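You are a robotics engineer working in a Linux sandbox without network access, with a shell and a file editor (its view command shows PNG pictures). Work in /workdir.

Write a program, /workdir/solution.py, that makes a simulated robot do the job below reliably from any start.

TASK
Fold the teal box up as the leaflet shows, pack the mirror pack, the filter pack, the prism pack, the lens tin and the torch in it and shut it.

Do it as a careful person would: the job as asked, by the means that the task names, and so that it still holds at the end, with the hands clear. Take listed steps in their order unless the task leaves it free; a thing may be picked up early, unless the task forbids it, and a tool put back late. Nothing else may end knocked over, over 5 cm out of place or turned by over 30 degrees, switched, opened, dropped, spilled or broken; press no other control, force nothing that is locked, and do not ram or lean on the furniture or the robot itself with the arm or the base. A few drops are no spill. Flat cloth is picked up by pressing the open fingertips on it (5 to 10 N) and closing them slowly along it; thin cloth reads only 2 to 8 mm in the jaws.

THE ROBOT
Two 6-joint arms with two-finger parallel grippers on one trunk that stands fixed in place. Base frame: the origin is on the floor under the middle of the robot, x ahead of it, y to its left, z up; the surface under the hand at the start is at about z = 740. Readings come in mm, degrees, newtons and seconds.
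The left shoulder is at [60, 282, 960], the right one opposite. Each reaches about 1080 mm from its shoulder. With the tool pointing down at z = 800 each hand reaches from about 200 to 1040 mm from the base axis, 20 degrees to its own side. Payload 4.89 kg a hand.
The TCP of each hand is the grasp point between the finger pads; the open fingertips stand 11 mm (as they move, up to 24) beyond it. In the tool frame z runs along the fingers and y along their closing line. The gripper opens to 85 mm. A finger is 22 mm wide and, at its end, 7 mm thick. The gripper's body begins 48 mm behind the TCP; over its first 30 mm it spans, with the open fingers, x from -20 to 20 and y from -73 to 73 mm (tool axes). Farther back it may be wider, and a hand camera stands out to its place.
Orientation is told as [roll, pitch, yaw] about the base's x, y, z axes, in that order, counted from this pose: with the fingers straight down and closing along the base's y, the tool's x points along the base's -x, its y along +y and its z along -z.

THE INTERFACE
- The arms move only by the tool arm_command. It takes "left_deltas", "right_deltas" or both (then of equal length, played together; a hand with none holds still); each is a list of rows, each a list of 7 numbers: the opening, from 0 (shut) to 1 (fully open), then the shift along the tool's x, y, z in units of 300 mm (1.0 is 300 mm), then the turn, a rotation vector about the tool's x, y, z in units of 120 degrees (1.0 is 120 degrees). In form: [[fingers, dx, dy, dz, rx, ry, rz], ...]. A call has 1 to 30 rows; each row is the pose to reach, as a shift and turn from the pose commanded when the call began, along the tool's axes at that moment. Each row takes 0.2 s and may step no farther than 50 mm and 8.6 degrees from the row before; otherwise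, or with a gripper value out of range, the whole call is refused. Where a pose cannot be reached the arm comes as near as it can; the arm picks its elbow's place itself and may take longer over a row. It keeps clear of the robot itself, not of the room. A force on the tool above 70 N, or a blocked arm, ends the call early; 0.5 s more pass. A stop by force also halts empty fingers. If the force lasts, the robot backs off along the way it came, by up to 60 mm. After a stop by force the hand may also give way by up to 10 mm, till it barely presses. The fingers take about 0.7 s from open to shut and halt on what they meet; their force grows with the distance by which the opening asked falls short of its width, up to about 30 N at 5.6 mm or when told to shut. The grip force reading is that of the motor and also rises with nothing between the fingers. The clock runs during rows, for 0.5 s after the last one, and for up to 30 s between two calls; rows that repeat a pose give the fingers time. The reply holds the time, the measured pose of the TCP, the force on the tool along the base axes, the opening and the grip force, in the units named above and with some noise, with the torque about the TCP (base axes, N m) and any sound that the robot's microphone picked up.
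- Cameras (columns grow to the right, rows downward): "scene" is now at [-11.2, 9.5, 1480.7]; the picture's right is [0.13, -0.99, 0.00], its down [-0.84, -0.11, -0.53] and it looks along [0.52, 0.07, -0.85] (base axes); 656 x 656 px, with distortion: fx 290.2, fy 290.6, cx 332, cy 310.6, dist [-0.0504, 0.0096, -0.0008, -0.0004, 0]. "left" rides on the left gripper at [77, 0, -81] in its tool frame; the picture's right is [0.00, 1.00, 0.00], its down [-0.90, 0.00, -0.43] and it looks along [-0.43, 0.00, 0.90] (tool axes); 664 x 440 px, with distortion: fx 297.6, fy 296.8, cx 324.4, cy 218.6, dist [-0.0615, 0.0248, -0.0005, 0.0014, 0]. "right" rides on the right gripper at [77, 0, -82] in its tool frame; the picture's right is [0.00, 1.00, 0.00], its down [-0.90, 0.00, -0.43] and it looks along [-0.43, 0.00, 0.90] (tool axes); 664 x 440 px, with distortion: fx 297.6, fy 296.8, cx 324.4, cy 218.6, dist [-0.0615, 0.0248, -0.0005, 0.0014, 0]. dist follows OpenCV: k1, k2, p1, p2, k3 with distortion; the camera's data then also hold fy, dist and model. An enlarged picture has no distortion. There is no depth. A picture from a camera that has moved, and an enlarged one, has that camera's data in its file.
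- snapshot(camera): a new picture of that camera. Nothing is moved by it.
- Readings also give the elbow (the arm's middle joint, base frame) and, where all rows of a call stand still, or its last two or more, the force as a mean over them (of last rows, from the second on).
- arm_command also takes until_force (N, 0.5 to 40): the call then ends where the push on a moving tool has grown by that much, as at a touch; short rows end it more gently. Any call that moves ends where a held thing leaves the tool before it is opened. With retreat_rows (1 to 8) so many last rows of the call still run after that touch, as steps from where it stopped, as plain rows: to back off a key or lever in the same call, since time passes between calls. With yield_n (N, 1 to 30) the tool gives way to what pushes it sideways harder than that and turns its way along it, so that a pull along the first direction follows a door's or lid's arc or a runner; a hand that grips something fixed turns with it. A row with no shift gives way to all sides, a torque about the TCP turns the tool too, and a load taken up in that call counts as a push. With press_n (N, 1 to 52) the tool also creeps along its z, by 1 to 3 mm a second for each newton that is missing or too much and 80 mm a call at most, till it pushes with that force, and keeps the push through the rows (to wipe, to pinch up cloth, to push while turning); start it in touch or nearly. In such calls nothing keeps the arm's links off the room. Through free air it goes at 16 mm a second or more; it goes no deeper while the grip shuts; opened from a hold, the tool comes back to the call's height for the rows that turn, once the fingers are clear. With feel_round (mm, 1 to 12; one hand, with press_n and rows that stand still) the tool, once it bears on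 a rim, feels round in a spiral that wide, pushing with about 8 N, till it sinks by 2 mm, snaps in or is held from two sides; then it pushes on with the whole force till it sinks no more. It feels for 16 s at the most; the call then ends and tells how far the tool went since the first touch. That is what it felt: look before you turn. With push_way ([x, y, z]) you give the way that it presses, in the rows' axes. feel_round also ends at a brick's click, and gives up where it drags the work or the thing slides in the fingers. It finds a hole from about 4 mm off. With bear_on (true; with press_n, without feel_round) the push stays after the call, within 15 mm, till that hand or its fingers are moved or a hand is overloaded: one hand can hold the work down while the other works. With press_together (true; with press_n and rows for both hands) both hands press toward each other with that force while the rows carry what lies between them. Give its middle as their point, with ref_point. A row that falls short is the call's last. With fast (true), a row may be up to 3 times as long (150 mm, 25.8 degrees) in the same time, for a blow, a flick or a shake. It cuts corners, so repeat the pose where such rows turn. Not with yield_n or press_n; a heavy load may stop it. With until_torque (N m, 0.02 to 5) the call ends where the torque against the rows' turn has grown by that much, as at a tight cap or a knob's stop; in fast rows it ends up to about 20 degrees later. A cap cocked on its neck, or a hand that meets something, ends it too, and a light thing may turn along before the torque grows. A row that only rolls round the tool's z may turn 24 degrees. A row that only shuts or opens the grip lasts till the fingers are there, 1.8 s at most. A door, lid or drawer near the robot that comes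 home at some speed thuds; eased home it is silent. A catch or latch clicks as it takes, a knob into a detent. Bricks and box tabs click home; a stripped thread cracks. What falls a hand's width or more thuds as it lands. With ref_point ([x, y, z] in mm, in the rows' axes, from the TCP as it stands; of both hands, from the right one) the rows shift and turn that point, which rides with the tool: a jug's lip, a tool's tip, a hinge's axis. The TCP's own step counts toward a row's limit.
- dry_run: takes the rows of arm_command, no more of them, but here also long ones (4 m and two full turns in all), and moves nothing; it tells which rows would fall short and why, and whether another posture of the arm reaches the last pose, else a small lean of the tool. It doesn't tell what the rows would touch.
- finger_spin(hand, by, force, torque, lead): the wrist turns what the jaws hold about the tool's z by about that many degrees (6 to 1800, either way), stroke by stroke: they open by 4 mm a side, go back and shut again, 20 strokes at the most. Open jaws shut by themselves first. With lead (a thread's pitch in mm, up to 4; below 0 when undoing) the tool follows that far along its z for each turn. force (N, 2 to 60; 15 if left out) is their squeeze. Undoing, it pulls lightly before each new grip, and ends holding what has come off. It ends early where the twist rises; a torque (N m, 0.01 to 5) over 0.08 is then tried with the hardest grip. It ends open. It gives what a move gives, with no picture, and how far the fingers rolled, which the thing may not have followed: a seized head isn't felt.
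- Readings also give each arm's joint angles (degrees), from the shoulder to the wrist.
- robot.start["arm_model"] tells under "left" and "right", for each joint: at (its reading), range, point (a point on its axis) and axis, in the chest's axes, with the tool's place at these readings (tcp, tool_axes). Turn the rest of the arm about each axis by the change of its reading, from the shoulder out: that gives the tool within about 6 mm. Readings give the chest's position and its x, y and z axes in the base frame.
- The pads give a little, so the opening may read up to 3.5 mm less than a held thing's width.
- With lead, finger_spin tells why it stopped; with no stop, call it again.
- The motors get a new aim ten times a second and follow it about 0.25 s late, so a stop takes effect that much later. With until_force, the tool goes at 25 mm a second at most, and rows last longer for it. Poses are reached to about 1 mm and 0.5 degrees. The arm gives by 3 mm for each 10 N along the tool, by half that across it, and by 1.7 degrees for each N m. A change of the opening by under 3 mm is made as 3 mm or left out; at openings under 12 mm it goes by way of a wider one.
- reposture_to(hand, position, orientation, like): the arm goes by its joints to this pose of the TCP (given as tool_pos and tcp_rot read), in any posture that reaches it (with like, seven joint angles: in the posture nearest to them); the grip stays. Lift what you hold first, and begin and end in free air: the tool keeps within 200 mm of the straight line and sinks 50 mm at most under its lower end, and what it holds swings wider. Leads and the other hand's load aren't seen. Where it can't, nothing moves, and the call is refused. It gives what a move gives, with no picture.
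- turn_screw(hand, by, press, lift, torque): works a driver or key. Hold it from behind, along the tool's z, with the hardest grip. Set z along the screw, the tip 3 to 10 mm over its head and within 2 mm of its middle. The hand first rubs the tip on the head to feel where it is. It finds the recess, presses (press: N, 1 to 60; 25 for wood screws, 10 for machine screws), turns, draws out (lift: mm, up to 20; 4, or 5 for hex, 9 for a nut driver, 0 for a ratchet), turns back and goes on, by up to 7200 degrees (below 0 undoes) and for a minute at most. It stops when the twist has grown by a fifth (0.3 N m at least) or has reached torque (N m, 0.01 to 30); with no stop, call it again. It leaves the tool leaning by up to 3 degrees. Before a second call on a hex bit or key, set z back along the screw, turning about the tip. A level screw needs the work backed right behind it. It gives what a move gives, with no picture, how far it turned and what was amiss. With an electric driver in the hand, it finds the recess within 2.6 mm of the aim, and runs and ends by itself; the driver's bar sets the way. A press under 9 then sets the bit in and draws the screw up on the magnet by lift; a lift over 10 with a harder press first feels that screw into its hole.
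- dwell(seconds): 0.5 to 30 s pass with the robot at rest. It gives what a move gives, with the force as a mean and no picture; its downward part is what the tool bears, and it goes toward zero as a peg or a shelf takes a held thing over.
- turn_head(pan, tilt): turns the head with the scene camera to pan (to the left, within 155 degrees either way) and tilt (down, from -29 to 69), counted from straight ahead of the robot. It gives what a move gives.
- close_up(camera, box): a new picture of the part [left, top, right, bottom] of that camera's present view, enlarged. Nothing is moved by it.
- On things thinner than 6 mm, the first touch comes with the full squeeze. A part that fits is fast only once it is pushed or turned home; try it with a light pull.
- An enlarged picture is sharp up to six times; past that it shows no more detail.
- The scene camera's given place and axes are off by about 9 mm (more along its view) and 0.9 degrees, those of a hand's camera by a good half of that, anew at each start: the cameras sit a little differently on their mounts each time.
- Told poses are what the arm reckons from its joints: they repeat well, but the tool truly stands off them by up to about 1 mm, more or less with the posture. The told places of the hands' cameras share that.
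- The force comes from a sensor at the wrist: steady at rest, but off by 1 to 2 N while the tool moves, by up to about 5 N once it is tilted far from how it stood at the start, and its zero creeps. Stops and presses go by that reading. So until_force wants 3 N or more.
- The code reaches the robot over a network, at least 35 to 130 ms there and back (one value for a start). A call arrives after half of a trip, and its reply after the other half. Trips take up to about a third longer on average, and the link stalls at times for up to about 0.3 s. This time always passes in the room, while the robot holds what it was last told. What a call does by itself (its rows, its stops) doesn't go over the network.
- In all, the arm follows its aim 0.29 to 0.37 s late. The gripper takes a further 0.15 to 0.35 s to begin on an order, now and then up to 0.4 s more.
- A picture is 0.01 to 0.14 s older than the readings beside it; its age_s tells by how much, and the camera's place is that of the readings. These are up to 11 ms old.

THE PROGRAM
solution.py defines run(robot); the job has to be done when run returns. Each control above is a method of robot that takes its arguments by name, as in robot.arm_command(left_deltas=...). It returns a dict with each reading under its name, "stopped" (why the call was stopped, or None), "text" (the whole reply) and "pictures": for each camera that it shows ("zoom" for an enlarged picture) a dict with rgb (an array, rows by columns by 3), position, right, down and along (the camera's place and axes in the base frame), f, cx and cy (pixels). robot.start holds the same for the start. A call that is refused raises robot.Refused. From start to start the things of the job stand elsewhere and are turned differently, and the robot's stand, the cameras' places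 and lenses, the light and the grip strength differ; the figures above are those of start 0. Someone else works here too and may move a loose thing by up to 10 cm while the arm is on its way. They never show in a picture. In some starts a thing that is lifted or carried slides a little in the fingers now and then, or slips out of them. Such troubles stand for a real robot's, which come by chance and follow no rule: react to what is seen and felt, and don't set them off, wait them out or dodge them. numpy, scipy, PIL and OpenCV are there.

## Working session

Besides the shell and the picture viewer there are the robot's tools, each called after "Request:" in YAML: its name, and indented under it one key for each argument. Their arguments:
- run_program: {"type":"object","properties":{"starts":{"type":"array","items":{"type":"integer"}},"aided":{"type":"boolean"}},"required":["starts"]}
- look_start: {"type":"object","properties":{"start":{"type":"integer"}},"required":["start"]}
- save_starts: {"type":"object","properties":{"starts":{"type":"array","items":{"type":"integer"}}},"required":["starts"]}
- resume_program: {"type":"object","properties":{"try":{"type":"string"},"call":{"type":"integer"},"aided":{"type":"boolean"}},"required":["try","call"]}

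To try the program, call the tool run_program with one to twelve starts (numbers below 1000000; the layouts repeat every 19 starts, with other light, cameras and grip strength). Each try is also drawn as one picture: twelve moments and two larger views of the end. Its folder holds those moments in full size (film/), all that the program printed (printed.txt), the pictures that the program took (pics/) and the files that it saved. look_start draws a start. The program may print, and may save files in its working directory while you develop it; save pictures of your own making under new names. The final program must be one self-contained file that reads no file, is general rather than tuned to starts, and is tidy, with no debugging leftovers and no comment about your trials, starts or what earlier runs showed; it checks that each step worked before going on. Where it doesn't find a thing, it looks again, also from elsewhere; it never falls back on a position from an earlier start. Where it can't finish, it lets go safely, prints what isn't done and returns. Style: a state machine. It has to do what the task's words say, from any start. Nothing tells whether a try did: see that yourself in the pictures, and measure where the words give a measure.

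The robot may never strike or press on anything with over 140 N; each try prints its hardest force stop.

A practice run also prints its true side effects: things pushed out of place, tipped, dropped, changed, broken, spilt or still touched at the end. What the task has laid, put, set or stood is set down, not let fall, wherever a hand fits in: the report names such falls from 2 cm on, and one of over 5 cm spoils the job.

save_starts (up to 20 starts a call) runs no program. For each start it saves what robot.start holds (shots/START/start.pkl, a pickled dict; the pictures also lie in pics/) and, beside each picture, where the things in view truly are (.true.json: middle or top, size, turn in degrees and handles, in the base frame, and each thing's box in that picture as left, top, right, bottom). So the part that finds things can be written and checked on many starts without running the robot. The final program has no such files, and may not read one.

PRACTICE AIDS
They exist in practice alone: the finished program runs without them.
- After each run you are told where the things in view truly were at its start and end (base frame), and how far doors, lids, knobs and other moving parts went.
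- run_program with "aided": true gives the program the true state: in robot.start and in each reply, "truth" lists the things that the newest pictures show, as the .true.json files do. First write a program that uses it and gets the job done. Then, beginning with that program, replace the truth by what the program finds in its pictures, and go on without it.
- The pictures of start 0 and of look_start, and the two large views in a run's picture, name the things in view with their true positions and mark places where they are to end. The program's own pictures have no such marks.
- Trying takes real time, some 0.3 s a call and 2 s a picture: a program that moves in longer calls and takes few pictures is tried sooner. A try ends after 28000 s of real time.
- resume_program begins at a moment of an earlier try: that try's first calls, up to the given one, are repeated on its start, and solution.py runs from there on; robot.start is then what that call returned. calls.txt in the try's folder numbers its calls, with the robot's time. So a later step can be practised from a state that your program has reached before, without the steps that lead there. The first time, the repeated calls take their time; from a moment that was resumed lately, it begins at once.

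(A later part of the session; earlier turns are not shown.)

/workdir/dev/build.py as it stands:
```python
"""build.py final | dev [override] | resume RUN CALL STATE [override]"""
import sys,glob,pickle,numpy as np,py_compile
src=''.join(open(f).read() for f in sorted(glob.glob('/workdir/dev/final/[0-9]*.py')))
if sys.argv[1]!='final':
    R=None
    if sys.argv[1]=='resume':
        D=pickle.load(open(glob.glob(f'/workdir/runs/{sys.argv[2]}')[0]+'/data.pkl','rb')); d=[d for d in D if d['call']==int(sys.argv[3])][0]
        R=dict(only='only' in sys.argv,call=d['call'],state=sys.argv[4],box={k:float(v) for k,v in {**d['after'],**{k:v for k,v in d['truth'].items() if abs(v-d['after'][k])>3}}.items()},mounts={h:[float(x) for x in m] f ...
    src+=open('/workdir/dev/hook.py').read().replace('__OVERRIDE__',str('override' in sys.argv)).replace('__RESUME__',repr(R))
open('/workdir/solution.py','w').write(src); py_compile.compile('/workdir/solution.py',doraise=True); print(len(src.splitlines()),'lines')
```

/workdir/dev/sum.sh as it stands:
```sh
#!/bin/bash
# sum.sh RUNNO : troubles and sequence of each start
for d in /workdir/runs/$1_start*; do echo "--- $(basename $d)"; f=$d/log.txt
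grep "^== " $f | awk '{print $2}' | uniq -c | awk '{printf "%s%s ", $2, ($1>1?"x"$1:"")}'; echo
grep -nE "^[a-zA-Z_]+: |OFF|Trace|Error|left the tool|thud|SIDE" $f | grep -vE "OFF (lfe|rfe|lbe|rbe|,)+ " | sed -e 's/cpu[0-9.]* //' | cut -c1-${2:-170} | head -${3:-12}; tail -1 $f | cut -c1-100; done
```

Request:
run_program:
  starts: [148,149,150,151,119,136]
  aided: true

```text
start 148: the program ran to its end; ended at 1170 s after 527 calls; force stops 0; side effects: none; picture: runs/063_start148/film.png
truly, at the start (base frame, mm): teal box middle [436.0, 217.0, 741.0], turned -85.0 degrees; mirror pack middle [479.0, -84.0, 753.0], turned -94.0 degrees; teal box inside top [438.0, 217.0, 743.0], turned -85.0 degrees; filter pack middle [473.0, -174.0, 752.0], turned -94.0 degrees; prism pack middle [394.0, -79.0, 755.0], turned -94.0 degrees; lens tin middle [388.0, -168.0, 753.0], turned -94.0 degrees; torch middle [306.0, -118.0, 753.0], turned -94.0 degrees; teal box left lid wing middle [657.0, 336.0, 741.0], turned to 0.0 degrees (shut 90.0, open 0.0); teal box left back ear middle [542.0, 336.0, 741.0], turned to 0.0 degrees (shut 90.0, open 0.0); teal box lid middle [662.0, 235.0, 741.0], turned to 0.0 degrees (shut 90.0, open 0.0); teal box back wall middle [552.0, 226.0, 741.0], turned to -0.0 degrees (shut 90.0, open 0.0); blue cloth middle [611.0, -359.0, 766.0], its own corners [[733.0, -355.0, 745.0], [625.0, -395.0, 745.0], [490.0, -385.0, 764.0], [623.0, -365.0, 792.0]], 20% lying open; kit box leaflet middle [889.0, -174.0, 873.0], turned -90.0 degrees; teal box lid flap middle [768.0, 244.0, 741.0], turned to 0.0 degrees (shut 90.0, open 0.0); teal box left side middle [428.0, 327.0, 741.0], turned to 0.0 degrees (shut 90.0,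 open 0.0); grey tray middle [635.0, -385.0, 752.0], turned 180.0 degrees
truly, at the end (base frame, mm): teal box middle [435.0, 292.0, 741.0], turned -90.0 degrees; teal box inside top [437.0, 292.0, 743.0], turned -90.0 degrees; cream goods tray middle [391.0, -123.0, 746.0], turned -94.0 degrees; teal box left lid wing middle [438.0, 375.0, 770.0], turned to 87.7 degrees (shut 90.0, open 0.0); teal box left side middle [435.0, 379.0, 766.0], turned to 89.4 degrees (shut 90.0, open 0.0); orange t-shirt middle [645.0, 705.0, 746.0], its own corners (two of the hem, then the upper outer ends) [[811.0, 829.0, 742.0], [479.0, 829.0, 742.0], [576.0, 726.0, 745.0], [714.0, 721.0, 745.0]], the middle of its top edge [645.0, 805.0, 746.0], 49% lying open; teal box lid middle [441.0, 292.0, 789.0], turned to 91.4 degrees (shut 90.0, open 0.0); teal box right side middle [435.0, 205.0, 766.0], turned to 89.4 degrees (shut 90.0, open 0.0); teal box right lid wing middle [438.0, 209.0, 770.0], turned to 87.7 degrees (shut 90.0, open 0.0); teal box wall top middle [346.0, 292.0, 789.0], turned to 91.8 degrees (shut 90.0, open 0.0); teal box back wall middle [527.0, 292.0, 766.0], turned to 88.8 degrees (shut 90.0, open 0.0); teal box lid flap middle [354.0, 292.0, 769.0], turned to 88.5 degrees (shut 90.0, open 0.0); teal box inner wall middle [350.0, 292.0, 766.0], turned to 87.4 degrees (shut 90.0, open 0.0); teal box front wall middle [343.0, 292.0, 766.0], turned to 89.4 degrees (shut 90.0, open 0.0); blue cloth middle [611.0, -359.0, 766.0], its own corners [[733.0, -355.0, 745.0], [625.0, -395.0, 745.0], [490.0, -385.0, 764.0], [623.0, -365.0, 792.0]], 20% lying open; grey tray middle [635.0, -385.0, 752.0], turned 180.0 degrees
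truly, parts that move: teal box left lid wing turns from 90 (shut) to 0 (open) degrees: 0 at the start, 0 to 128.2 on the way, 87.7 at the end; teal box left back ear turns from 90 (shut) to 0 (open) degrees: 0 at the start, -27.9 to 144.5 on the way, 89.5 at the end; teal box lid turns from 90 (shut) to 0 (open) degrees: 0 at the start, -0.2 to 91.4 on the way, 91.4 at the end; teal box back wall turns from 90 (shut) to 0 (open) degrees: -0 at the start, -0.1 to 90.3 on the way, 88.8 at the end; teal box lid flap turns from 90 (shut) to 0 (open) degrees: 0 at the start, 0 to 124.2 on the way, 88.5 at the end; teal box left side turns from 90 (shut) to 0 (open) degrees: 0 at the start, 0 to 146.5 on the way, 89.4 at the end; teal box right lid wing turns from 90 (shut) to 0 (open) degrees: 0 at the start, 0 to 126.5 on the way, 87.7 at the end; teal box right back ear turns from 90 (shut) to 0 (open) degrees: 0 at the start, -27.9 to 147 on the way, 89.5 at the end
 The box is packed and shut.

start 149: the program ran to its end; ended at 1327 s after 604 calls; force stops 0; side effects: none; picture: runs/063_start149/film.png
truly, at the start (base frame, mm): teal box middle [508.0, 238.0, 741.0], turned 24.0 degrees; mirror pack middle [302.0, -56.0, 753.0], turned -9.0 degrees; teal box inside top [507.0, 239.0, 743.0], turned 24.0 degrees; filter pack middle [391.0, -70.0, 752.0], turned -9.0 degrees; prism pack middle [289.0, -140.0, 755.0], turned -9.0 degrees; lens tin middle [378.0, -154.0, 753.0], turned -9.0 degrees; torch middle [320.0, -231.0, 753.0], turned -9.0 degrees; teal box front wall middle [555.0, 132.0, 741.0], turned to -0.0 degrees (shut 90.0, open 0.0); teal box left side middle [407.0, 192.0, 741.0], turned to 0.0 degrees (shut 90.0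, open 0.0); teal box right side middle [609.0, 284.0, 741.0], turned to 0.0 degrees (shut 90.0, open 0.0); blue cloth middle [611.0, -359.0, 766.0], its own corners [[733.0, -355.0, 745.0], [625.0, -395.0, 745.0], [490.0, -385.0, 764.0], [623.0, -365.0, 792.0]], 20% lying open; teal box wall top middle [567.0, 107.0, 741.0], turned to -0.0 degrees (shut 90.0, open 0.0); teal box back wall middle [460.0, 343.0, 741.0], turned to -0.0 degrees (shut 90.0, open 0.0); teal box left front ear middle [455.0, 85.0, 741.0], turned to -0.0 degrees (shut 90.0, open 0.0); teal box right front ear middle [657.0, 176.0, 741.0], turned to -0.0 degrees (shut 90.0, open 0.0); teal box inner wall middle [578.0, 83.0, 741.0], turned to 0.0 degrees (shut 90.0, open 0.0)
truly, at the end (base frame, mm): teal box middle [437.0, 290.0, 741.0], turned -89.0 degrees; teal box inside top [439.0, 290.0, 743.0], turned -89.0 degrees; cream goods tray middle [333.0, -147.0, 746.0], turned -9.0 degrees; teal box left lid wing middle [439.0, 373.0, 770.0], turned to 87.8 degrees (shut 90.0, open 0.0); teal box left side middle [436.0, 377.0, 766.0], turned to 89.7 degrees (shut 90.0, open 0.0); orange t-shirt middle [645.0, 705.0, 746.0], its own corners (two of the hem, then the upper outer ends) [[811.0, 829.0, 742.0], [479.0, 829.0, 742.0], [576.0, 726.0, 745.0], [714.0, 721.0, 745.0]], the middle of its top edge [645.0, 805.0, 746.0], 49% lying open; teal box right side middle [439.0, 204.0, 766.0], turned to 89.6 degrees (shut 90.0, open 0.0); teal box lid middle [443.0, 291.0, 789.0], turned to 91.6 degrees (shut 90.0, open 0.0); teal box right lid wing middle [442.0, 208.0, 770.0], turned to 87.7 degrees (shut 90.0, open 0.0); teal box wall top middle [349.0, 289.0, 789.0], turned to 93.4 degrees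 (shut 90.0, open 0.0); teal box back wall middle [530.0, 292.0, 766.0], turned to 88.6 degrees (shut 90.0, open 0.0); teal box lid flap middle [357.0, 289.0, 769.0], turned to 88.3 degrees (shut 90.0, open 0.0); teal box inner wall middle [353.0, 289.0, 765.0], turned to 85.7 degrees (shut 90.0, open 0.0); teal box front wall middle [346.0, 289.0, 766.0], turned to 89.4 degrees (shut 90.0, open 0.0); blue cloth middle [611.0, -359.0, 766.0], its own corners [[733.0, -355.0, 745.0], [625.0, -395.0, 745.0], [490.0, -385.0, 764.0], [623.0, -365.0, 792.0]], 20% lying open; grey tray middle [635.0, -385.0, 752.0], turned 180.0 degrees
truly, parts that move: teal box front wall turns from 90 (shut) to 0 (open) degrees: -0 at the start, -0 to 91.3 on the way, 89.4 at the end; teal box left side turns from 90 (shut) to 0 (open) degrees: 0 at the start, 0 to 146.5 on the way, 89.7 at the end; teal box right side turns from 90 (shut) to 0 (open) degrees: 0 at the start, 0 to 145.4 on the way, 89.6 at the end; teal box wall top turns from 90 (shut) to 0 (open) degrees: -0 at the start, -0 to 97.6 on the way, 93.4 at the end; teal box back wall turns from 90 (shut) to 0 (open) degrees: -0 at the start, -0.1 to 90.1 on the way, 88.6 at the end; teal box left front ear turns from 90 (shut) to 0 (open) degrees: -0 at the start, -27.9 to 136.3 on the way, 89.6 at the end; teal box right front ear turns from 90 (shut) to 0 (open) degrees: -0 at the start, -26 to 136.6 on the way, 89.6 at the end; teal box inner wall turns from 90 (shut) to 0 (open) degrees: 0 at the start, 0 to 109.5 on the way, 85.7 at the end
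 The box is packed and shut.

start 150: the program ran to its end; ended at 1241 s after 573 calls; force stops 0; side effects: none; picture: runs/063_start150/film.png
truly, at the start (base frame, mm): teal box middle [526.0, 225.0, 741.0], turned -70.0 degrees; mirror pack middle [334.0, -20.0, 753.0], turned 0.0 degrees; teal box inside top [527.0, 225.0, 743.0], turned -70.0 degrees; filter pack middle [424.0, -20.0, 752.0], turned 0.0 degrees; prism pack middle [334.0, -105.0, 755.0], turned 0.0 degrees; lens tin middle [424.0, -105.0, 753.0], turned 0.0 degrees; torch middle [379.0, -190.0, 753.0], turned 0.0 degrees; teal box right side middle [563.0, 121.0, 741.0], turned to 0.0 degrees (shut 90.0, open 0.0); teal box front wall middle [417.0, 185.0, 741.0], turned to -0.0 degrees (shut 90.0, open 0.0); teal box left side middle [488.0, 329.0, 741.0], turned to 0.0 degrees (shut 90.0, open 0.0); teal box back wall middle [635.0, 264.0, 741.0], turned to -0.0 degrees (shut 90.0, open 0.0); teal box wall top middle [391.0, 176.0, 741.0], turned to -0.0 degrees (shut 90.0, open 0.0); teal box right front ear middle [453.0, 81.0, 741.0], turned to -0.0 degrees (shut 90.0, open 0.0); teal box inner wall middle [366.0, 167.0, 741.0], turned to 0.0 degrees (shut 90.0, open 0.0); teal box left front ear middle [378.0, 289.0, 741.0], turned to -0.0 degrees (shut 90.0, open 0.0); teal box right back ear middle [672.0, 160.0, 741.0], turned to 0.0 degrees (shut 90.0, open 0.0)
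truly, at the end (base frame, mm): teal box middle [437.0, 296.0, 741.0], turned -90.0 degrees; teal box inside top [439.0, 296.0, 743.0], turned -90.0 degrees; cream goods tray middle [379.0, -105.0, 746.0], turned 0.0 degrees; teal box left lid wing middle [440.0, 378.0, 771.0], turned to 87.8 degrees (shut 90.0, open 0.0); teal box left side middle [437.0, 382.0, 766.0], turned to 89.6 degrees (shut 90.0, open 0.0); orange t-shirt middle [645.0, 705.0, 746.0], its own corners (two of the hem, then the upper outer ends) [[811.0, 829.0, 742.0], [479.0, 829.0, 742.0], [576.0, 726.0, 745.0], [714.0, 721.0, 745.0]], the middle of its top edge [645.0, 805.0, 746.0], 49% lying open; teal box lid middle [443.0, 296.0, 790.0], turned to 91.1 degrees (shut 90.0, open 0.0); teal box right side middle [437.0, 209.0, 766.0], turned to 89.3 degrees (shut 90.0, open 0.0); teal box right lid wing middle [440.0, 213.0, 771.0], turned to 87.7 degrees (shut 90.0, open 0.0); teal box wall top middle [349.0, 296.0, 789.0], turned to 90.8 degrees (shut 90.0, open 0.0); teal box back wall middle [529.0, 295.0, 766.0], turned to 88.7 degrees (shut 90.0, open 0.0); teal box lid flap middle [356.0, 296.0, 771.0], turned to 88.7 degrees (shut 90.0, open 0.0); teal box inner wall middle [352.0, 296.0, 766.0], turned to 88.3 degrees (shut 90.0, open 0.0); teal box front wall middle [345.0, 296.0, 766.0], turned to 89.4 degrees (shut 90.0, open 0.0); blue cloth middle [611.0, -359.0, 766.0], its own corners [[733.0, -355.0, 745.0], [625.0, -395.0, 745.0], [490.0, -385.0, 764.0], [623.0, -365.0, 792.0]], 20% lying open; grey tray middle [635.0, -385.0, 752.0], turned 180.0 degrees
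truly, parts that move: teal box right side turns from 90 (shut) to 0 (open) degrees: 0 at the start, 0 to 144.9 on the way, 89.3 at the end; teal box front wall turns from 90 (shut) to 0 (open) degrees: -0 at the start, -0 to 90.5 on the way, 89.4 at the end; teal box left side turns from 90 (shut) to 0 (open) degrees: 0 at the start, 0 to 146.7 on the way, 89.6 at the end; teal box back wall turns from 90 (shut) to 0 (open) degrees: -0 at the start, -0 to 89.7 on the way, 88.7 at the end; teal box wall top turns from 90 (shut) to 0 (open) degrees: -0 at the start, -0 to 97.7 on the way, 90.8 at the end; teal box right front ear turns from 90 (shut) to 0 (open) degrees: -0 at the start, -24.7 to 133.2 on the way, 89.6 at the end; teal box inner wall turns from 90 (shut) to 0 (open) degrees: 0 at the start, 0 to 108.3 on the way, 88.3 at the end; teal box left front ear turns from 90 (shut) to 0 (open) degrees: -0 at the start, -27.9 to 133.5 on the way, 89.6 at the end
 The box is packed and shut.

start 151: the program ran to its end; ended at 1227 s after 536 calls; force stops 0; side effects: none; picture: runs/063_start151/film.png
truly, at the start (base frame, mm): teal box middle [517.0, 192.0, 741.0], turned 34.0 degrees; mirror pack middle [340.0, -156.0, 753.0], turned 75.0 degrees; teal box inside top [516.0, 193.0, 743.0], turned 34.0 degrees; filter pack middle [364.0, -69.0, 752.0], turned 75.0 degrees; prism pack middle [422.0, -178.0, 755.0], turned 75.0 degrees; lens tin middle [446.0, -92.0, 753.0], turned 75.0 degrees; torch middle [516.0, -157.0, 753.0], turned 75.0 degrees; blue cloth middle [661.0, -409.0, 766.0], its own corners [[783.0, -405.0, 745.0], [675.0, -445.0, 745.0], [540.0, -435.0, 764.0], [673.0, -415.0, 792.0]], 20% lying open; grey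 tray middle [685.0, -435.0, 752.0], turned 180.0 degrees; teal box right side middle [608.0, 254.0, 741.0], turned to 0.0 degrees (shut 90.0, open 0.0); teal box right front ear middle [674.0, 157.0, 741.0], turned to -0.0 degrees (shut 90.0, open 0.0); teal box right back ear middle [543.0, 349.0, 741.0], turned to 0.0 degrees (shut 90.0, open 0.0); teal box front wall middle [582.0, 96.0, 741.0], turned to -0.0 degrees (shut 90.0, open 0.0); teal box wall top middle [597.0, 73.0, 741.0], turned to -0.0 degrees (shut 90.0, open 0.0); teal box back wall middle [451.0, 287.0, 741.0], turned to -0.0 degrees (shut 90.0, open 0.0); teal box inner wall middle [613.0, 51.0, 741.0], turned to 0.0 degrees (shut 90.0, open 0.0)
truly, at the end (base frame, mm): teal box middle [435.0, 298.0, 741.0], turned -88.0 degrees; teal box inside top [437.0, 298.0, 743.0], turned -88.0 degrees; cream goods tray middle [434.0, -135.0, 746.0], turned 75.0 degrees; teal box left lid wing middle [436.0, 380.0, 771.0], turned to 87.7 degrees (shut 90.0, open 0.0); teal box left side middle [433.0, 384.0, 766.0], turned to 89.5 degrees (shut 90.0, open 0.0); teal box lid middle [441.0, 298.0, 789.0], turned to 91.1 degrees (shut 90.0, open 0.0); teal box right side middle [438.0, 211.0, 766.0], turned to 89.3 degrees (shut 90.0, open 0.0); teal box right lid wing middle [440.0, 215.0, 771.0], turned to 87.7 degrees (shut 90.0, open 0.0); orange t-shirt middle [695.0, 655.0, 746.0], its own corners (two of the hem, then the upper outer ends) [[861.0, 779.0, 742.0], [528.0, 778.0, 742.0], [627.0, 676.0, 745.0], [764.0, 671.0, 745.0]], the middle of its top edge [695.0, 755.0, 746.0], 49% lying open; teal box wall top middle [347.0, 295.0, 789.0], turned to 91.2 degrees (shut 90.0, open 0.0); teal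 box back wall middle [527.0, 300.0, 766.0], turned to 89.0 degrees (shut 90.0, open 0.0); teal box lid flap middle [354.0, 295.0, 770.0], turned to 88.9 degrees (shut 90.0, open 0.0); teal box inner wall middle [351.0, 295.0, 766.0], turned to 87.9 degrees (shut 90.0, open 0.0); teal box front wall middle [344.0, 295.0, 766.0], turned to 89.4 degrees (shut 90.0, open 0.0)
truly, parts that move: teal box right side turns from 90 (shut) to 0 (open) degrees: 0 at the start, 0 to 145.2 on the way, 89.3 at the end; teal box right front ear turns from 90 (shut) to 0 (open) degrees: -0 at the start, -25.4 to 138.1 on the way, 89.6 at the end; teal box right back ear turns from 90 (shut) to 0 (open) degrees: 0 at the start, -25.4 to 143 on the way, 89.5 at the end; teal box front wall turns from 90 (shut) to 0 (open) degrees: -0 at the start, -0 to 91.2 on the way, 89.4 at the end; teal box wall top turns from 90 (shut) to 0 (open) degrees: -0 at the start, -0 to 97.9 on the way, 91.2 at the end; teal box back wall turns from 90 (shut) to 0 (open) degrees: -0 at the start, -0 to 90.4 on the way, 89 at the end; teal box inner wall turns from 90 (shut) to 0 (open) degrees: 0 at the start, 0 to 108.1 on the way, 87.9 at the end; teal box left front ear turns from 90 (shut) to 0 (open) degrees: -0 at the start, -27.6 to 135.5 on the way, 89.6 at the end
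 The box is packed and shut.

start 119: the program ran to its end; ended at 1211 s after 544 calls; force stops 0; side effects: none; picture: runs/063_start119/film.png
truly, at the start (base frame, mm): teal box middle [512.0, 309.0, 741.0], turned -51.0 degrees; mirror pack middle [486.0, 62.0, 753.0], turned -20.0 degrees; teal box inside top [513.0, 310.0, 743.0], turned -51.0 degrees; filter pack middle [571.0, 32.0, 752.0], turned -20.0 degrees; prism pack middle [458.0, -18.0, 755.0], turned -20.0 degrees; lens tin middle [543.0, -49.0, 753.0], turned -20.0 degrees; torch middle [472.0, -113.0, 753.0], turned -20.0 degrees; teal box back wall middle [601.0, 382.0, 741.0], turned to -0.0 degrees (shut 90.0, open 0.0); teal box right back ear middle [671.0, 296.0, 741.0], turned to 0.0 degrees (shut 90.0, open 0.0); teal box right side middle [582.0, 223.0, 741.0], turned to 0.0 degrees (shut 90.0, open 0.0); teal box left back ear middle [531.0, 467.0, 741.0], turned to 0.0 degrees (shut 90.0, open 0.0); teal box lid middle [687.0, 452.0, 741.0], turned to 0.0 degrees (shut 90.0, open 0.0); teal box left side middle [442.0, 394.0, 741.0], turned to 0.0 degrees (shut 90.0, open 0.0); teal box right lid wing middle [753.0, 376.0, 741.0], turned to 0.0 degrees (shut 90.0, open 0.0); cream goods tray middle [500.0, -33.0, 746.0], turned -20.0 degrees; teal box left lid wing middle [626.0, 532.0, 741.0], turned to 0.0 degrees (shut 90.0, open 0.0)
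truly, at the end (base frame, mm): teal box middle [436.0, 292.0, 741.0], turned -88.0 degrees; teal box inside top [437.0, 292.0, 743.0], turned -88.0 degrees; cream goods tray middle [500.0, -33.0, 746.0], turned -20.0 degrees; teal box left lid wing middle [435.0, 375.0, 770.0], turned to 87.7 degrees (shut 90.0, open 0.0); teal box left side middle [432.0, 379.0, 766.0], turned to 89.4 degrees (shut 90.0, open 0.0); teal box lid middle [441.0, 292.0, 789.0], turned to 91.3 degrees (shut 90.0, open 0.0); teal box right side middle [439.0, 205.0, 766.0], turned to 89.2 degrees (shut 90.0, open 0.0); teal box right lid wing middle [441.0, 210.0, 770.0], turned to 87.7 degrees (shut 90.0, open 0.0); teal box wall top middle [347.0, 289.0, 789.0], turned to 90.8 degrees (shut 90.0, open 0.0); teal box back wall middle [528.0, 296.0, 766.0], turned to 88.9 degrees (shut 90.0, open 0.0); teal box lid flap middle [355.0, 289.0, 769.0], turned to 88.6 degrees (shut 90.0, open 0.0); teal box inner wall middle [351.0, 289.0, 766.0], turned to 88.4 degrees (shut 90.0, open 0.0); teal box front wall middle [344.0, 289.0, 766.0], turned to 89.4 degrees (shut 90.0, open 0.0); orange t-shirt middle [745.0, 755.0, 746.0], its own corners (two of the hem, then the upper outer ends) [[911.0, 879.0, 742.0], [579.0, 879.0, 742.0], [676.0, 776.0, 745.0], [814.0, 771.0, 745.0]], the middle of its top edge [745.0, 855.0, 746.0], 49% lying open; blue cloth middle [711.0, -309.0, 766.0], its own corners [[833.0, -305.0, 745.0], [725.0, -345.0, 745.0], [590.0, -335.0, 764.0], [723.0, -315.0, 792.0]], 20% lying open
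truly, parts that move: teal box back wall turns from 90 (shut) to 0 (open) degrees: -0 at the start, -0.3 to 90.5 on the way, 88.9 at the end; teal box right back ear turns from 90 (shut) to 0 (open) degrees: 0 at the start, -23.2 to 146 on the way, 89.5 at the end; teal box right side turns from 90 (shut) to 0 (open) degrees: 0 at the start, 0 to 144.4 on the way, 89.2 at the end; teal box left back ear turns from 90 (shut) to 0 (open) degrees: 0 at the start, -27.9 to 145.5 on the way, 89.5 at the end; teal box lid turns from 90 (shut) to 0 (open) degrees: 0 at the start, -0.2 to 91.3 on the way, 91.3 at the end; teal box left side turns from 90 (shut) to 0 (open) degrees: 0 at the start, 0 to 146.7 on the way, 89.4 at the end; teal box right lid wing turns from 90 (shut) to 0 (open) degrees: 0 at the start, -0.4 to 127 on the way, 87.7 at the end; teal box left lid wing turns from 90 (shut) to 0 (open) degrees: 0 at the start, 0 to 128.2 on the way, 87.7 at the end
 The box is packed and shut.

start 136: the program ran to its end; ended at 1206 s after 535 calls; force stops 0; side effects: none; picture: runs/063_start136/film.png
truly, at the start (base frame, mm): teal box middle [400.0, 193.0, 741.0], turned -69.0 degrees; mirror pack middle [355.0, -195.0, 753.0], turned 122.0 degrees; teal box inside top [401.0, 194.0, 743.0], turned -69.0 degrees; filter pack middle [307.0, -119.0, 752.0], turned 122.0 degrees; prism pack middle [427.0, -150.0, 755.0], turned 122.0 degrees; lens tin middle [379.0, -74.0, 753.0], turned 122.0 degrees; torch middle [475.0, -67.0, 753.0], turned 122.0 degrees; blue cloth middle [611.0, -358.0, 766.0], its own corners [[733.0, -355.0, 745.0], [625.0, -395.0, 745.0], [490.0, -385.0, 764.0], [623.0, -365.0, 792.0]], 20% lying open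; teal box right lid wing middle [650.0, 183.0, 741.0], turned to 0.0 degrees (shut 90.0, open 0.0); grey tray middle [635.0, -385.0, 752.0], turned -180.0 degrees; teal box lid flap middle [709.0, 314.0, 741.0], turned to 0.0 degrees (shut 90.0, open 0.0); teal box lid middle [611.0, 276.0, 741.0], turned to 0.0 degrees (shut 90.0, open 0.0); teal box right back ear middle [547.0, 132.0, 741.0], turned to 0.0 degrees (shut 90.0, open 0.0); teal box back wall middle [508.0, 236.0, 741.0], turned to -0.0 degrees (shut 90.0, open 0.0); teal box left lid wing middle [577.0, 371.0, 741.0], turned to 0.0 degrees (shut 90.0, open 0.0); teal box left back ear middle [467.0, 338.0, 741.0], turned to 0.0 degrees (shut 90.0, open 0.0)
truly, at the end (base frame, mm): teal box middle [436.0, 297.0, 741.0], turned -88.0 degrees; teal box inside top [437.0, 297.0, 743.0], turned -88.0 degrees; cream goods tray middle [403.0, -112.0, 746.0], turned 122.0 degrees; teal box left lid wing middle [436.0, 380.0, 771.0], turned to 87.8 degrees (shut 90.0, open 0.0); teal box left side middle [433.0, 384.0, 766.0], turned to 89.7 degrees (shut 90.0, open 0.0); orange t-shirt middle [645.0, 705.0, 746.0], its own corners (two of the hem, then the upper outer ends) [[811.0, 829.0, 742.0], [478.0, 829.0, 742.0], [576.0, 726.0, 745.0], [713.0, 722.0, 745.0]], the middle of its top edge [645.0, 805.0, 746.0], 49% lying open; teal box lid middle [442.0, 297.0, 789.0], turned to 91.2 degrees (shut 90.0, open 0.0); teal box right side middle [438.0, 211.0, 766.0], turned to 89.7 degrees (shut 90.0, open 0.0); teal box right lid wing middle [441.0, 215.0, 771.0], turned to 87.8 degrees (shut 90.0, open 0.0); teal box wall top middle [347.0, 295.0, 790.0], turned to 89.5 degrees (shut 90.0, open 0.0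); teal box back wall middle [528.0, 300.0, 766.0], turned to 88.8 degrees (shut 90.0, open 0.0); teal box lid flap middle [355.0, 295.0, 770.0], turned to 88.7 degrees (shut 90.0, open 0.0); teal box inner wall middle [351.0, 295.0, 766.0], turned to 89.7 degrees (shut 90.0, open 0.0); teal box front wall middle [344.0, 295.0, 766.0], turned to 89.4 degrees (shut 90.0, open 0.0); blue cloth middle [611.0, -358.0, 766.0], its own corners [[733.0, -355.0, 745.0], [625.0, -395.0, 745.0], [490.0, -385.0, 764.0], [623.0, -365.0, 792.0]], 20% lying open; grey tray middle [635.0, -385.0, 752.0], turned -180.0 degrees
truly, parts that move: teal box right lid wing turns from 90 (shut) to 0 (open) degrees: 0 at the start, 0 to 127.6 on the way, 87.8 at the end; teal box lid flap turns from 90 (shut) to 0 (open) degrees: 0 at the start, 0 to 123.4 on the way, 88.7 at the end; teal box lid turns from 90 (shut) to 0 (open) degrees: 0 at the start, -0.2 to 91.2 on the way, 91.2 at the end; teal box right back ear turns from 90 (shut) to 0 (open) degrees: 0 at the start, -30.2 to 144 on the way, 89.5 at the end; teal box back wall turns from 90 (shut) to 0 (open) degrees: -0 at the start, -0.5 to 90.4 on the way, 88.8 at the end; teal box left lid wing turns from 90 (shut) to 0 (open) degrees: 0 at the start, 0 to 127.2 on the way, 87.8 at the end; teal box left back ear turns from 90 (shut) to 0 (open) degrees: 0 at the start, -27.9 to 147.4 on the way, 89.5 at the end; teal box right front ear turns from 90 (shut) to 0 (open) degrees: -0 at the start, -30.2 to 134.6 on the way, 89.6 at the end
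 The box is packed and shut.
```

```bash
cd /workdir && python3 dev/build.py final && wc -l solution.py && bash dev/sum.sh 063 200 12 | head -120
```

```text
1506 lines
1506 solution.py
--- 063_start119
find_blank raise_first_side slide_box raise_second_side slide_box fold_earsx2 raise_front_wall roll_front_wall slide_box lift_lid raise_back_wall fold_wingx2 fold_flap pack_goodx5 guide_wings_in tuck_flap press_lid parkx2 
563:  INSPECT #542 1206s x=435.1(-0.9) y=294.8(+2.8) heading=2.5(+0.5) bw=87.5(-1.4) lid=90.2(-1.1) flap=88.0(-0.6) agree 86.4,69.7 OFF y ['filt', 'lens', 'mirr', 'pris', 'torc'] 
The box is packed and shut.
--- 063_start136
find_blank raise_first_side slide_box raise_second_side fold_earsx2 raise_front_wall roll_front_wall slide_box lift_lid raise_back_wall fold_wingx2 fold_flap pack_goodx5 guide_wings_in tuck_flap press_lid parkx2 
168:  INSPECT #172 446s x=520.3(-0.7) y=292.9(+0.9) heading=1.0(+0.0) fw=49.6(-1.3) wt=32.9(-10.4) iw=17.7(+13.5) agree 86.0,84.4 OFF wt,iw  
538:  INSPECT #521 1175s x=434.6(-1.4) y=298.5(+1.5) heading=2.0(-0.0) bw=88.1(-1.2) lid=81.0(+0.6) flap=78.9(-15.5) agree 84.6,94.5 OFF flap ['filt', 'lens', 'mirr', 'pris', 'torc'] 
550:  INSPECT #533 1202s x=434.4(-1.6) y=300.8(+3.8) heading=1.9(-0.1) bw=87.4(-1.4) lid=90.8(-0.4) flap=88.0(-0.7) agree 84.3,69.8 OFF y ['filt', 'lens', 'mirr', 'pris', 'torc'] 
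The box is packed and shut.
--- 063_start148
find_blank raise_first_side slide_box raise_second_side fold_earsx2 raise_front_wall roll_front_wall slide_box lift_lid raise_back_wall fold_wingx2 fold_flap pack_goodx5 guide_wings_in tuck_flap press_lid parkx2 
168:  INSPECT #172 433s x=519.5(+0.5) y=290.0(+0.0) heading=0.2(+0.2) fw=46.6(-5.1) wt=34.0(-4.5) iw=21.2(+10.9) agree 89.3,74.4 OFF iw  
182:    #185 459s l 35.8,30.8,6.8 F -6.1,-3.7,35.9 g0/27 | R -76.3,-9.2,22.8 F -3.5,1.8,0.1 g33/4 | fw=90 wt=98 iw=38 @519,290 !! stopped in row 5 (right hand): the held thing left the tool; the comma
184:    #187 461s l 35.9,30.8,6.8 F -5.8,-3.6,35.9 g0/27 | R -78.1,-10.1,12.4 F -2.2,0.7,0.0 g29/2 | fw=90 wt=98 iw=53 @519,290 !! stopped in row 3 (right hand): the held thing left the tool; the comm
534:  INSPECT #513 1139s x=435.4(+0.4) y=292.2(+0.2) heading=-0.4(-0.4) bw=88.7(-0.6) lid=80.3(+0.1) flap=80.0(-14.4) agree 84.9,94.6 OFF flap ['filt', 'lens', 'mirr', 'pris', 'torc'] 
546:  INSPECT #525 1165s x=435.5(+0.5) y=294.1(+2.1) heading=-0.4(-0.4) bw=88.0(-0.8) lid=90.6(-0.8) flap=88.0(-0.5) agree 83.5,69.2 OFF y ['filt', 'lens', 'mirr', 'pris', 'torc'] 
The box is packed and shut.
--- 063_start149
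find_blank raise_first_side slide_box raise_second_side fold_earsx2 raise_front_wall roll_front_wall slide_box lift_lid raise_back_wall fold_wingx2 fold_flap pack_goodx8 guide_wings_in tuck_flap press_lid parkx2 
175:  INSPECT #179 464s x=518.4(-0.6) y=287.5(-1.5) heading=1.3(+0.3) fw=43.7(-8.2) wt=36.6(+4.5) iw=23.0(+6.0) agree 86.7,69.4 OFF fw  
392:pack_good: the filter pack is not where it was
411:pack_good: the fingers don't get round the filter pack
451:  GOOD filter pack pic448 reach 280: ('447.6,134.8,744.0', 181.5, 'SIDE') truth ([448.0, 140.0, 748.0], 1.0)
616:  INSPECT #590 1296s x=436.7(-0.3) y=290.9(+0.9) heading=1.2(+0.2) bw=88.4(-0.9) lid=80.8(+0.3) flap=79.8(-14.7) agree 87.1,94.1 OFF flap ['filt', 'lens', 'mirr', 'pris', 'torc'] 
628:  INSPECT #602 1323s x=436.6(-0.4) y=293.4(+3.4) heading=1.2(+0.2) bw=87.2(-1.4) lid=90.8(-0.8) flap=88.0(-0.3) agree 86.0,69.8 OFF y ['filt', 'lens', 'mirr', 'pris', 'torc'] 
The box is packed and shut.
--- 063_start150
find_blank raise_first_side slide_box raise_second_side fold_earsx2 raise_front_wall roll_front_wall slide_box lift_lid raise_back_wall fold_wingx2 fold_flap pack_goodx7 guide_wings_in tuck_flap press_lid parkx2 
44:  INSPECT #48 101s x=524.7(-2.3) y=223.9(-1.1) heading=19.9(-0.1) ls=87.0(-0.2) lfe=-14.0(-0.9) lbe=-12.0(+1.1) agree 96.2,97.5 OFF x  
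81:  INSPECT #85 183s x=515.8(-2.2) y=289.7(-0.3) heading=0.2(+0.2) rs=85.9(-0.2) rfe=-11.4(-0.4) rbe=-11.3(-0.3) agree 95.6,96.5 OFF x  
111:  INSPECT #115 272s x=516.8(-2.2) y=290.7(-0.3) heading=0.2(+0.2) rs=86.4(-0.1) rfe=79.9(+1.0) rbe=87.6(+0.9) agree 93.5,95.9 OFF x  
143:  INSPECT #147 367s x=517.8(-2.2) y=291.4(-0.6) heading=0.3(+0.3) ls=87.6(+0.0) lfe=80.0(+1.2) lbe=88.1(+1.7) agree 90.7,92.2 OFF x  
168:  INSPECT #172 434s x=519.6(-1.4) y=291.9(-0.1) heading=0.5(-0.5) fw=51.0(+0.4) wt=30.7(-14.0) iw=16.2(+14.7) agree 85.3,88.9 OFF wt,iw  
208:  INSPECT #212 505s x=520.7(-2.3) y=292.8(-0.2) heading=0.4(+0.4) fw=89.4(+0.0) wt=88.5(-2.5) iw=90.0(+1.9) agree 94.0,91.4 OFF x  
246:  INSPECT #250 592s x=439.9(-2.1) y=291.6(-0.4) heading=0.2(+0.2) bw=1.8(+1.8) lid=21.2(-2.3) flap=1.7(+0.3) agree 90.7,90.5 OFF x  
291:  INSPECT #295 703s x=441.8(-2.2) y=293.6(-0.4) heading=0.8(-0.2) bw=44.1(+0.4) lid=20.0(-0.8) lw=70.4(+0.0) agree 89.0,84.7 OFF x  
440:pack_good: the lens tin is not in the fingers
591:  INSPECT #559 1210s x=435.1(-1.9) y=295.3(-0.7) heading=-0.3(-0.3) bw=88.0(-1.4) lid=80.6(+0.5) flap=80.1(-14.5) agree 84.0,95.4 OFF flap ['filt', 'lens', 'mirr', 'pris', 'torc'] 
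The box is packed and shut.
--- 063_start151
find_blank raise_first_side slide_box raise_second_side fold_earsx2 raise_front_wall roll_front_wall slide_box lift_lid raise_back_wall fold_wingx2 fold_flap pack_goodx5 guide_wings_in tuck_flap press_lid parkx2 
173:  INSPECT #177 472s x=518.5(+1.5) y=288.4(-0.6) heading=0.8(+0.8) fw=40.1(-11.8) wt=38.0(+5.1) iw=23.9(+8.9) agree 85.4,70.7 OFF fw,iw  
540:  INSPECT #522 1196s x=436.1(+1.1) y=298.5(+0.5) heading=1.5(-0.5) bw=89.1(-0.4) lid=79.9(-0.2) flap=80.0(-14.7) agree 86.8,94.9 OFF flap ['filt', 'lens', 'mirr', 'pris', 'torc'] 
552:  INSPECT #534 1222s x=436.0(+1.0) y=300.8(+2.8) heading=1.5(-0.5) bw=88.1(-0.9) lid=92.0(+0.9) flap=88.0(-0.9) agree 80.7,69.7 OFF y ['filt', 'lens', 'mirr', 'pris', 'torc'] 
The box is packed and shut.
```

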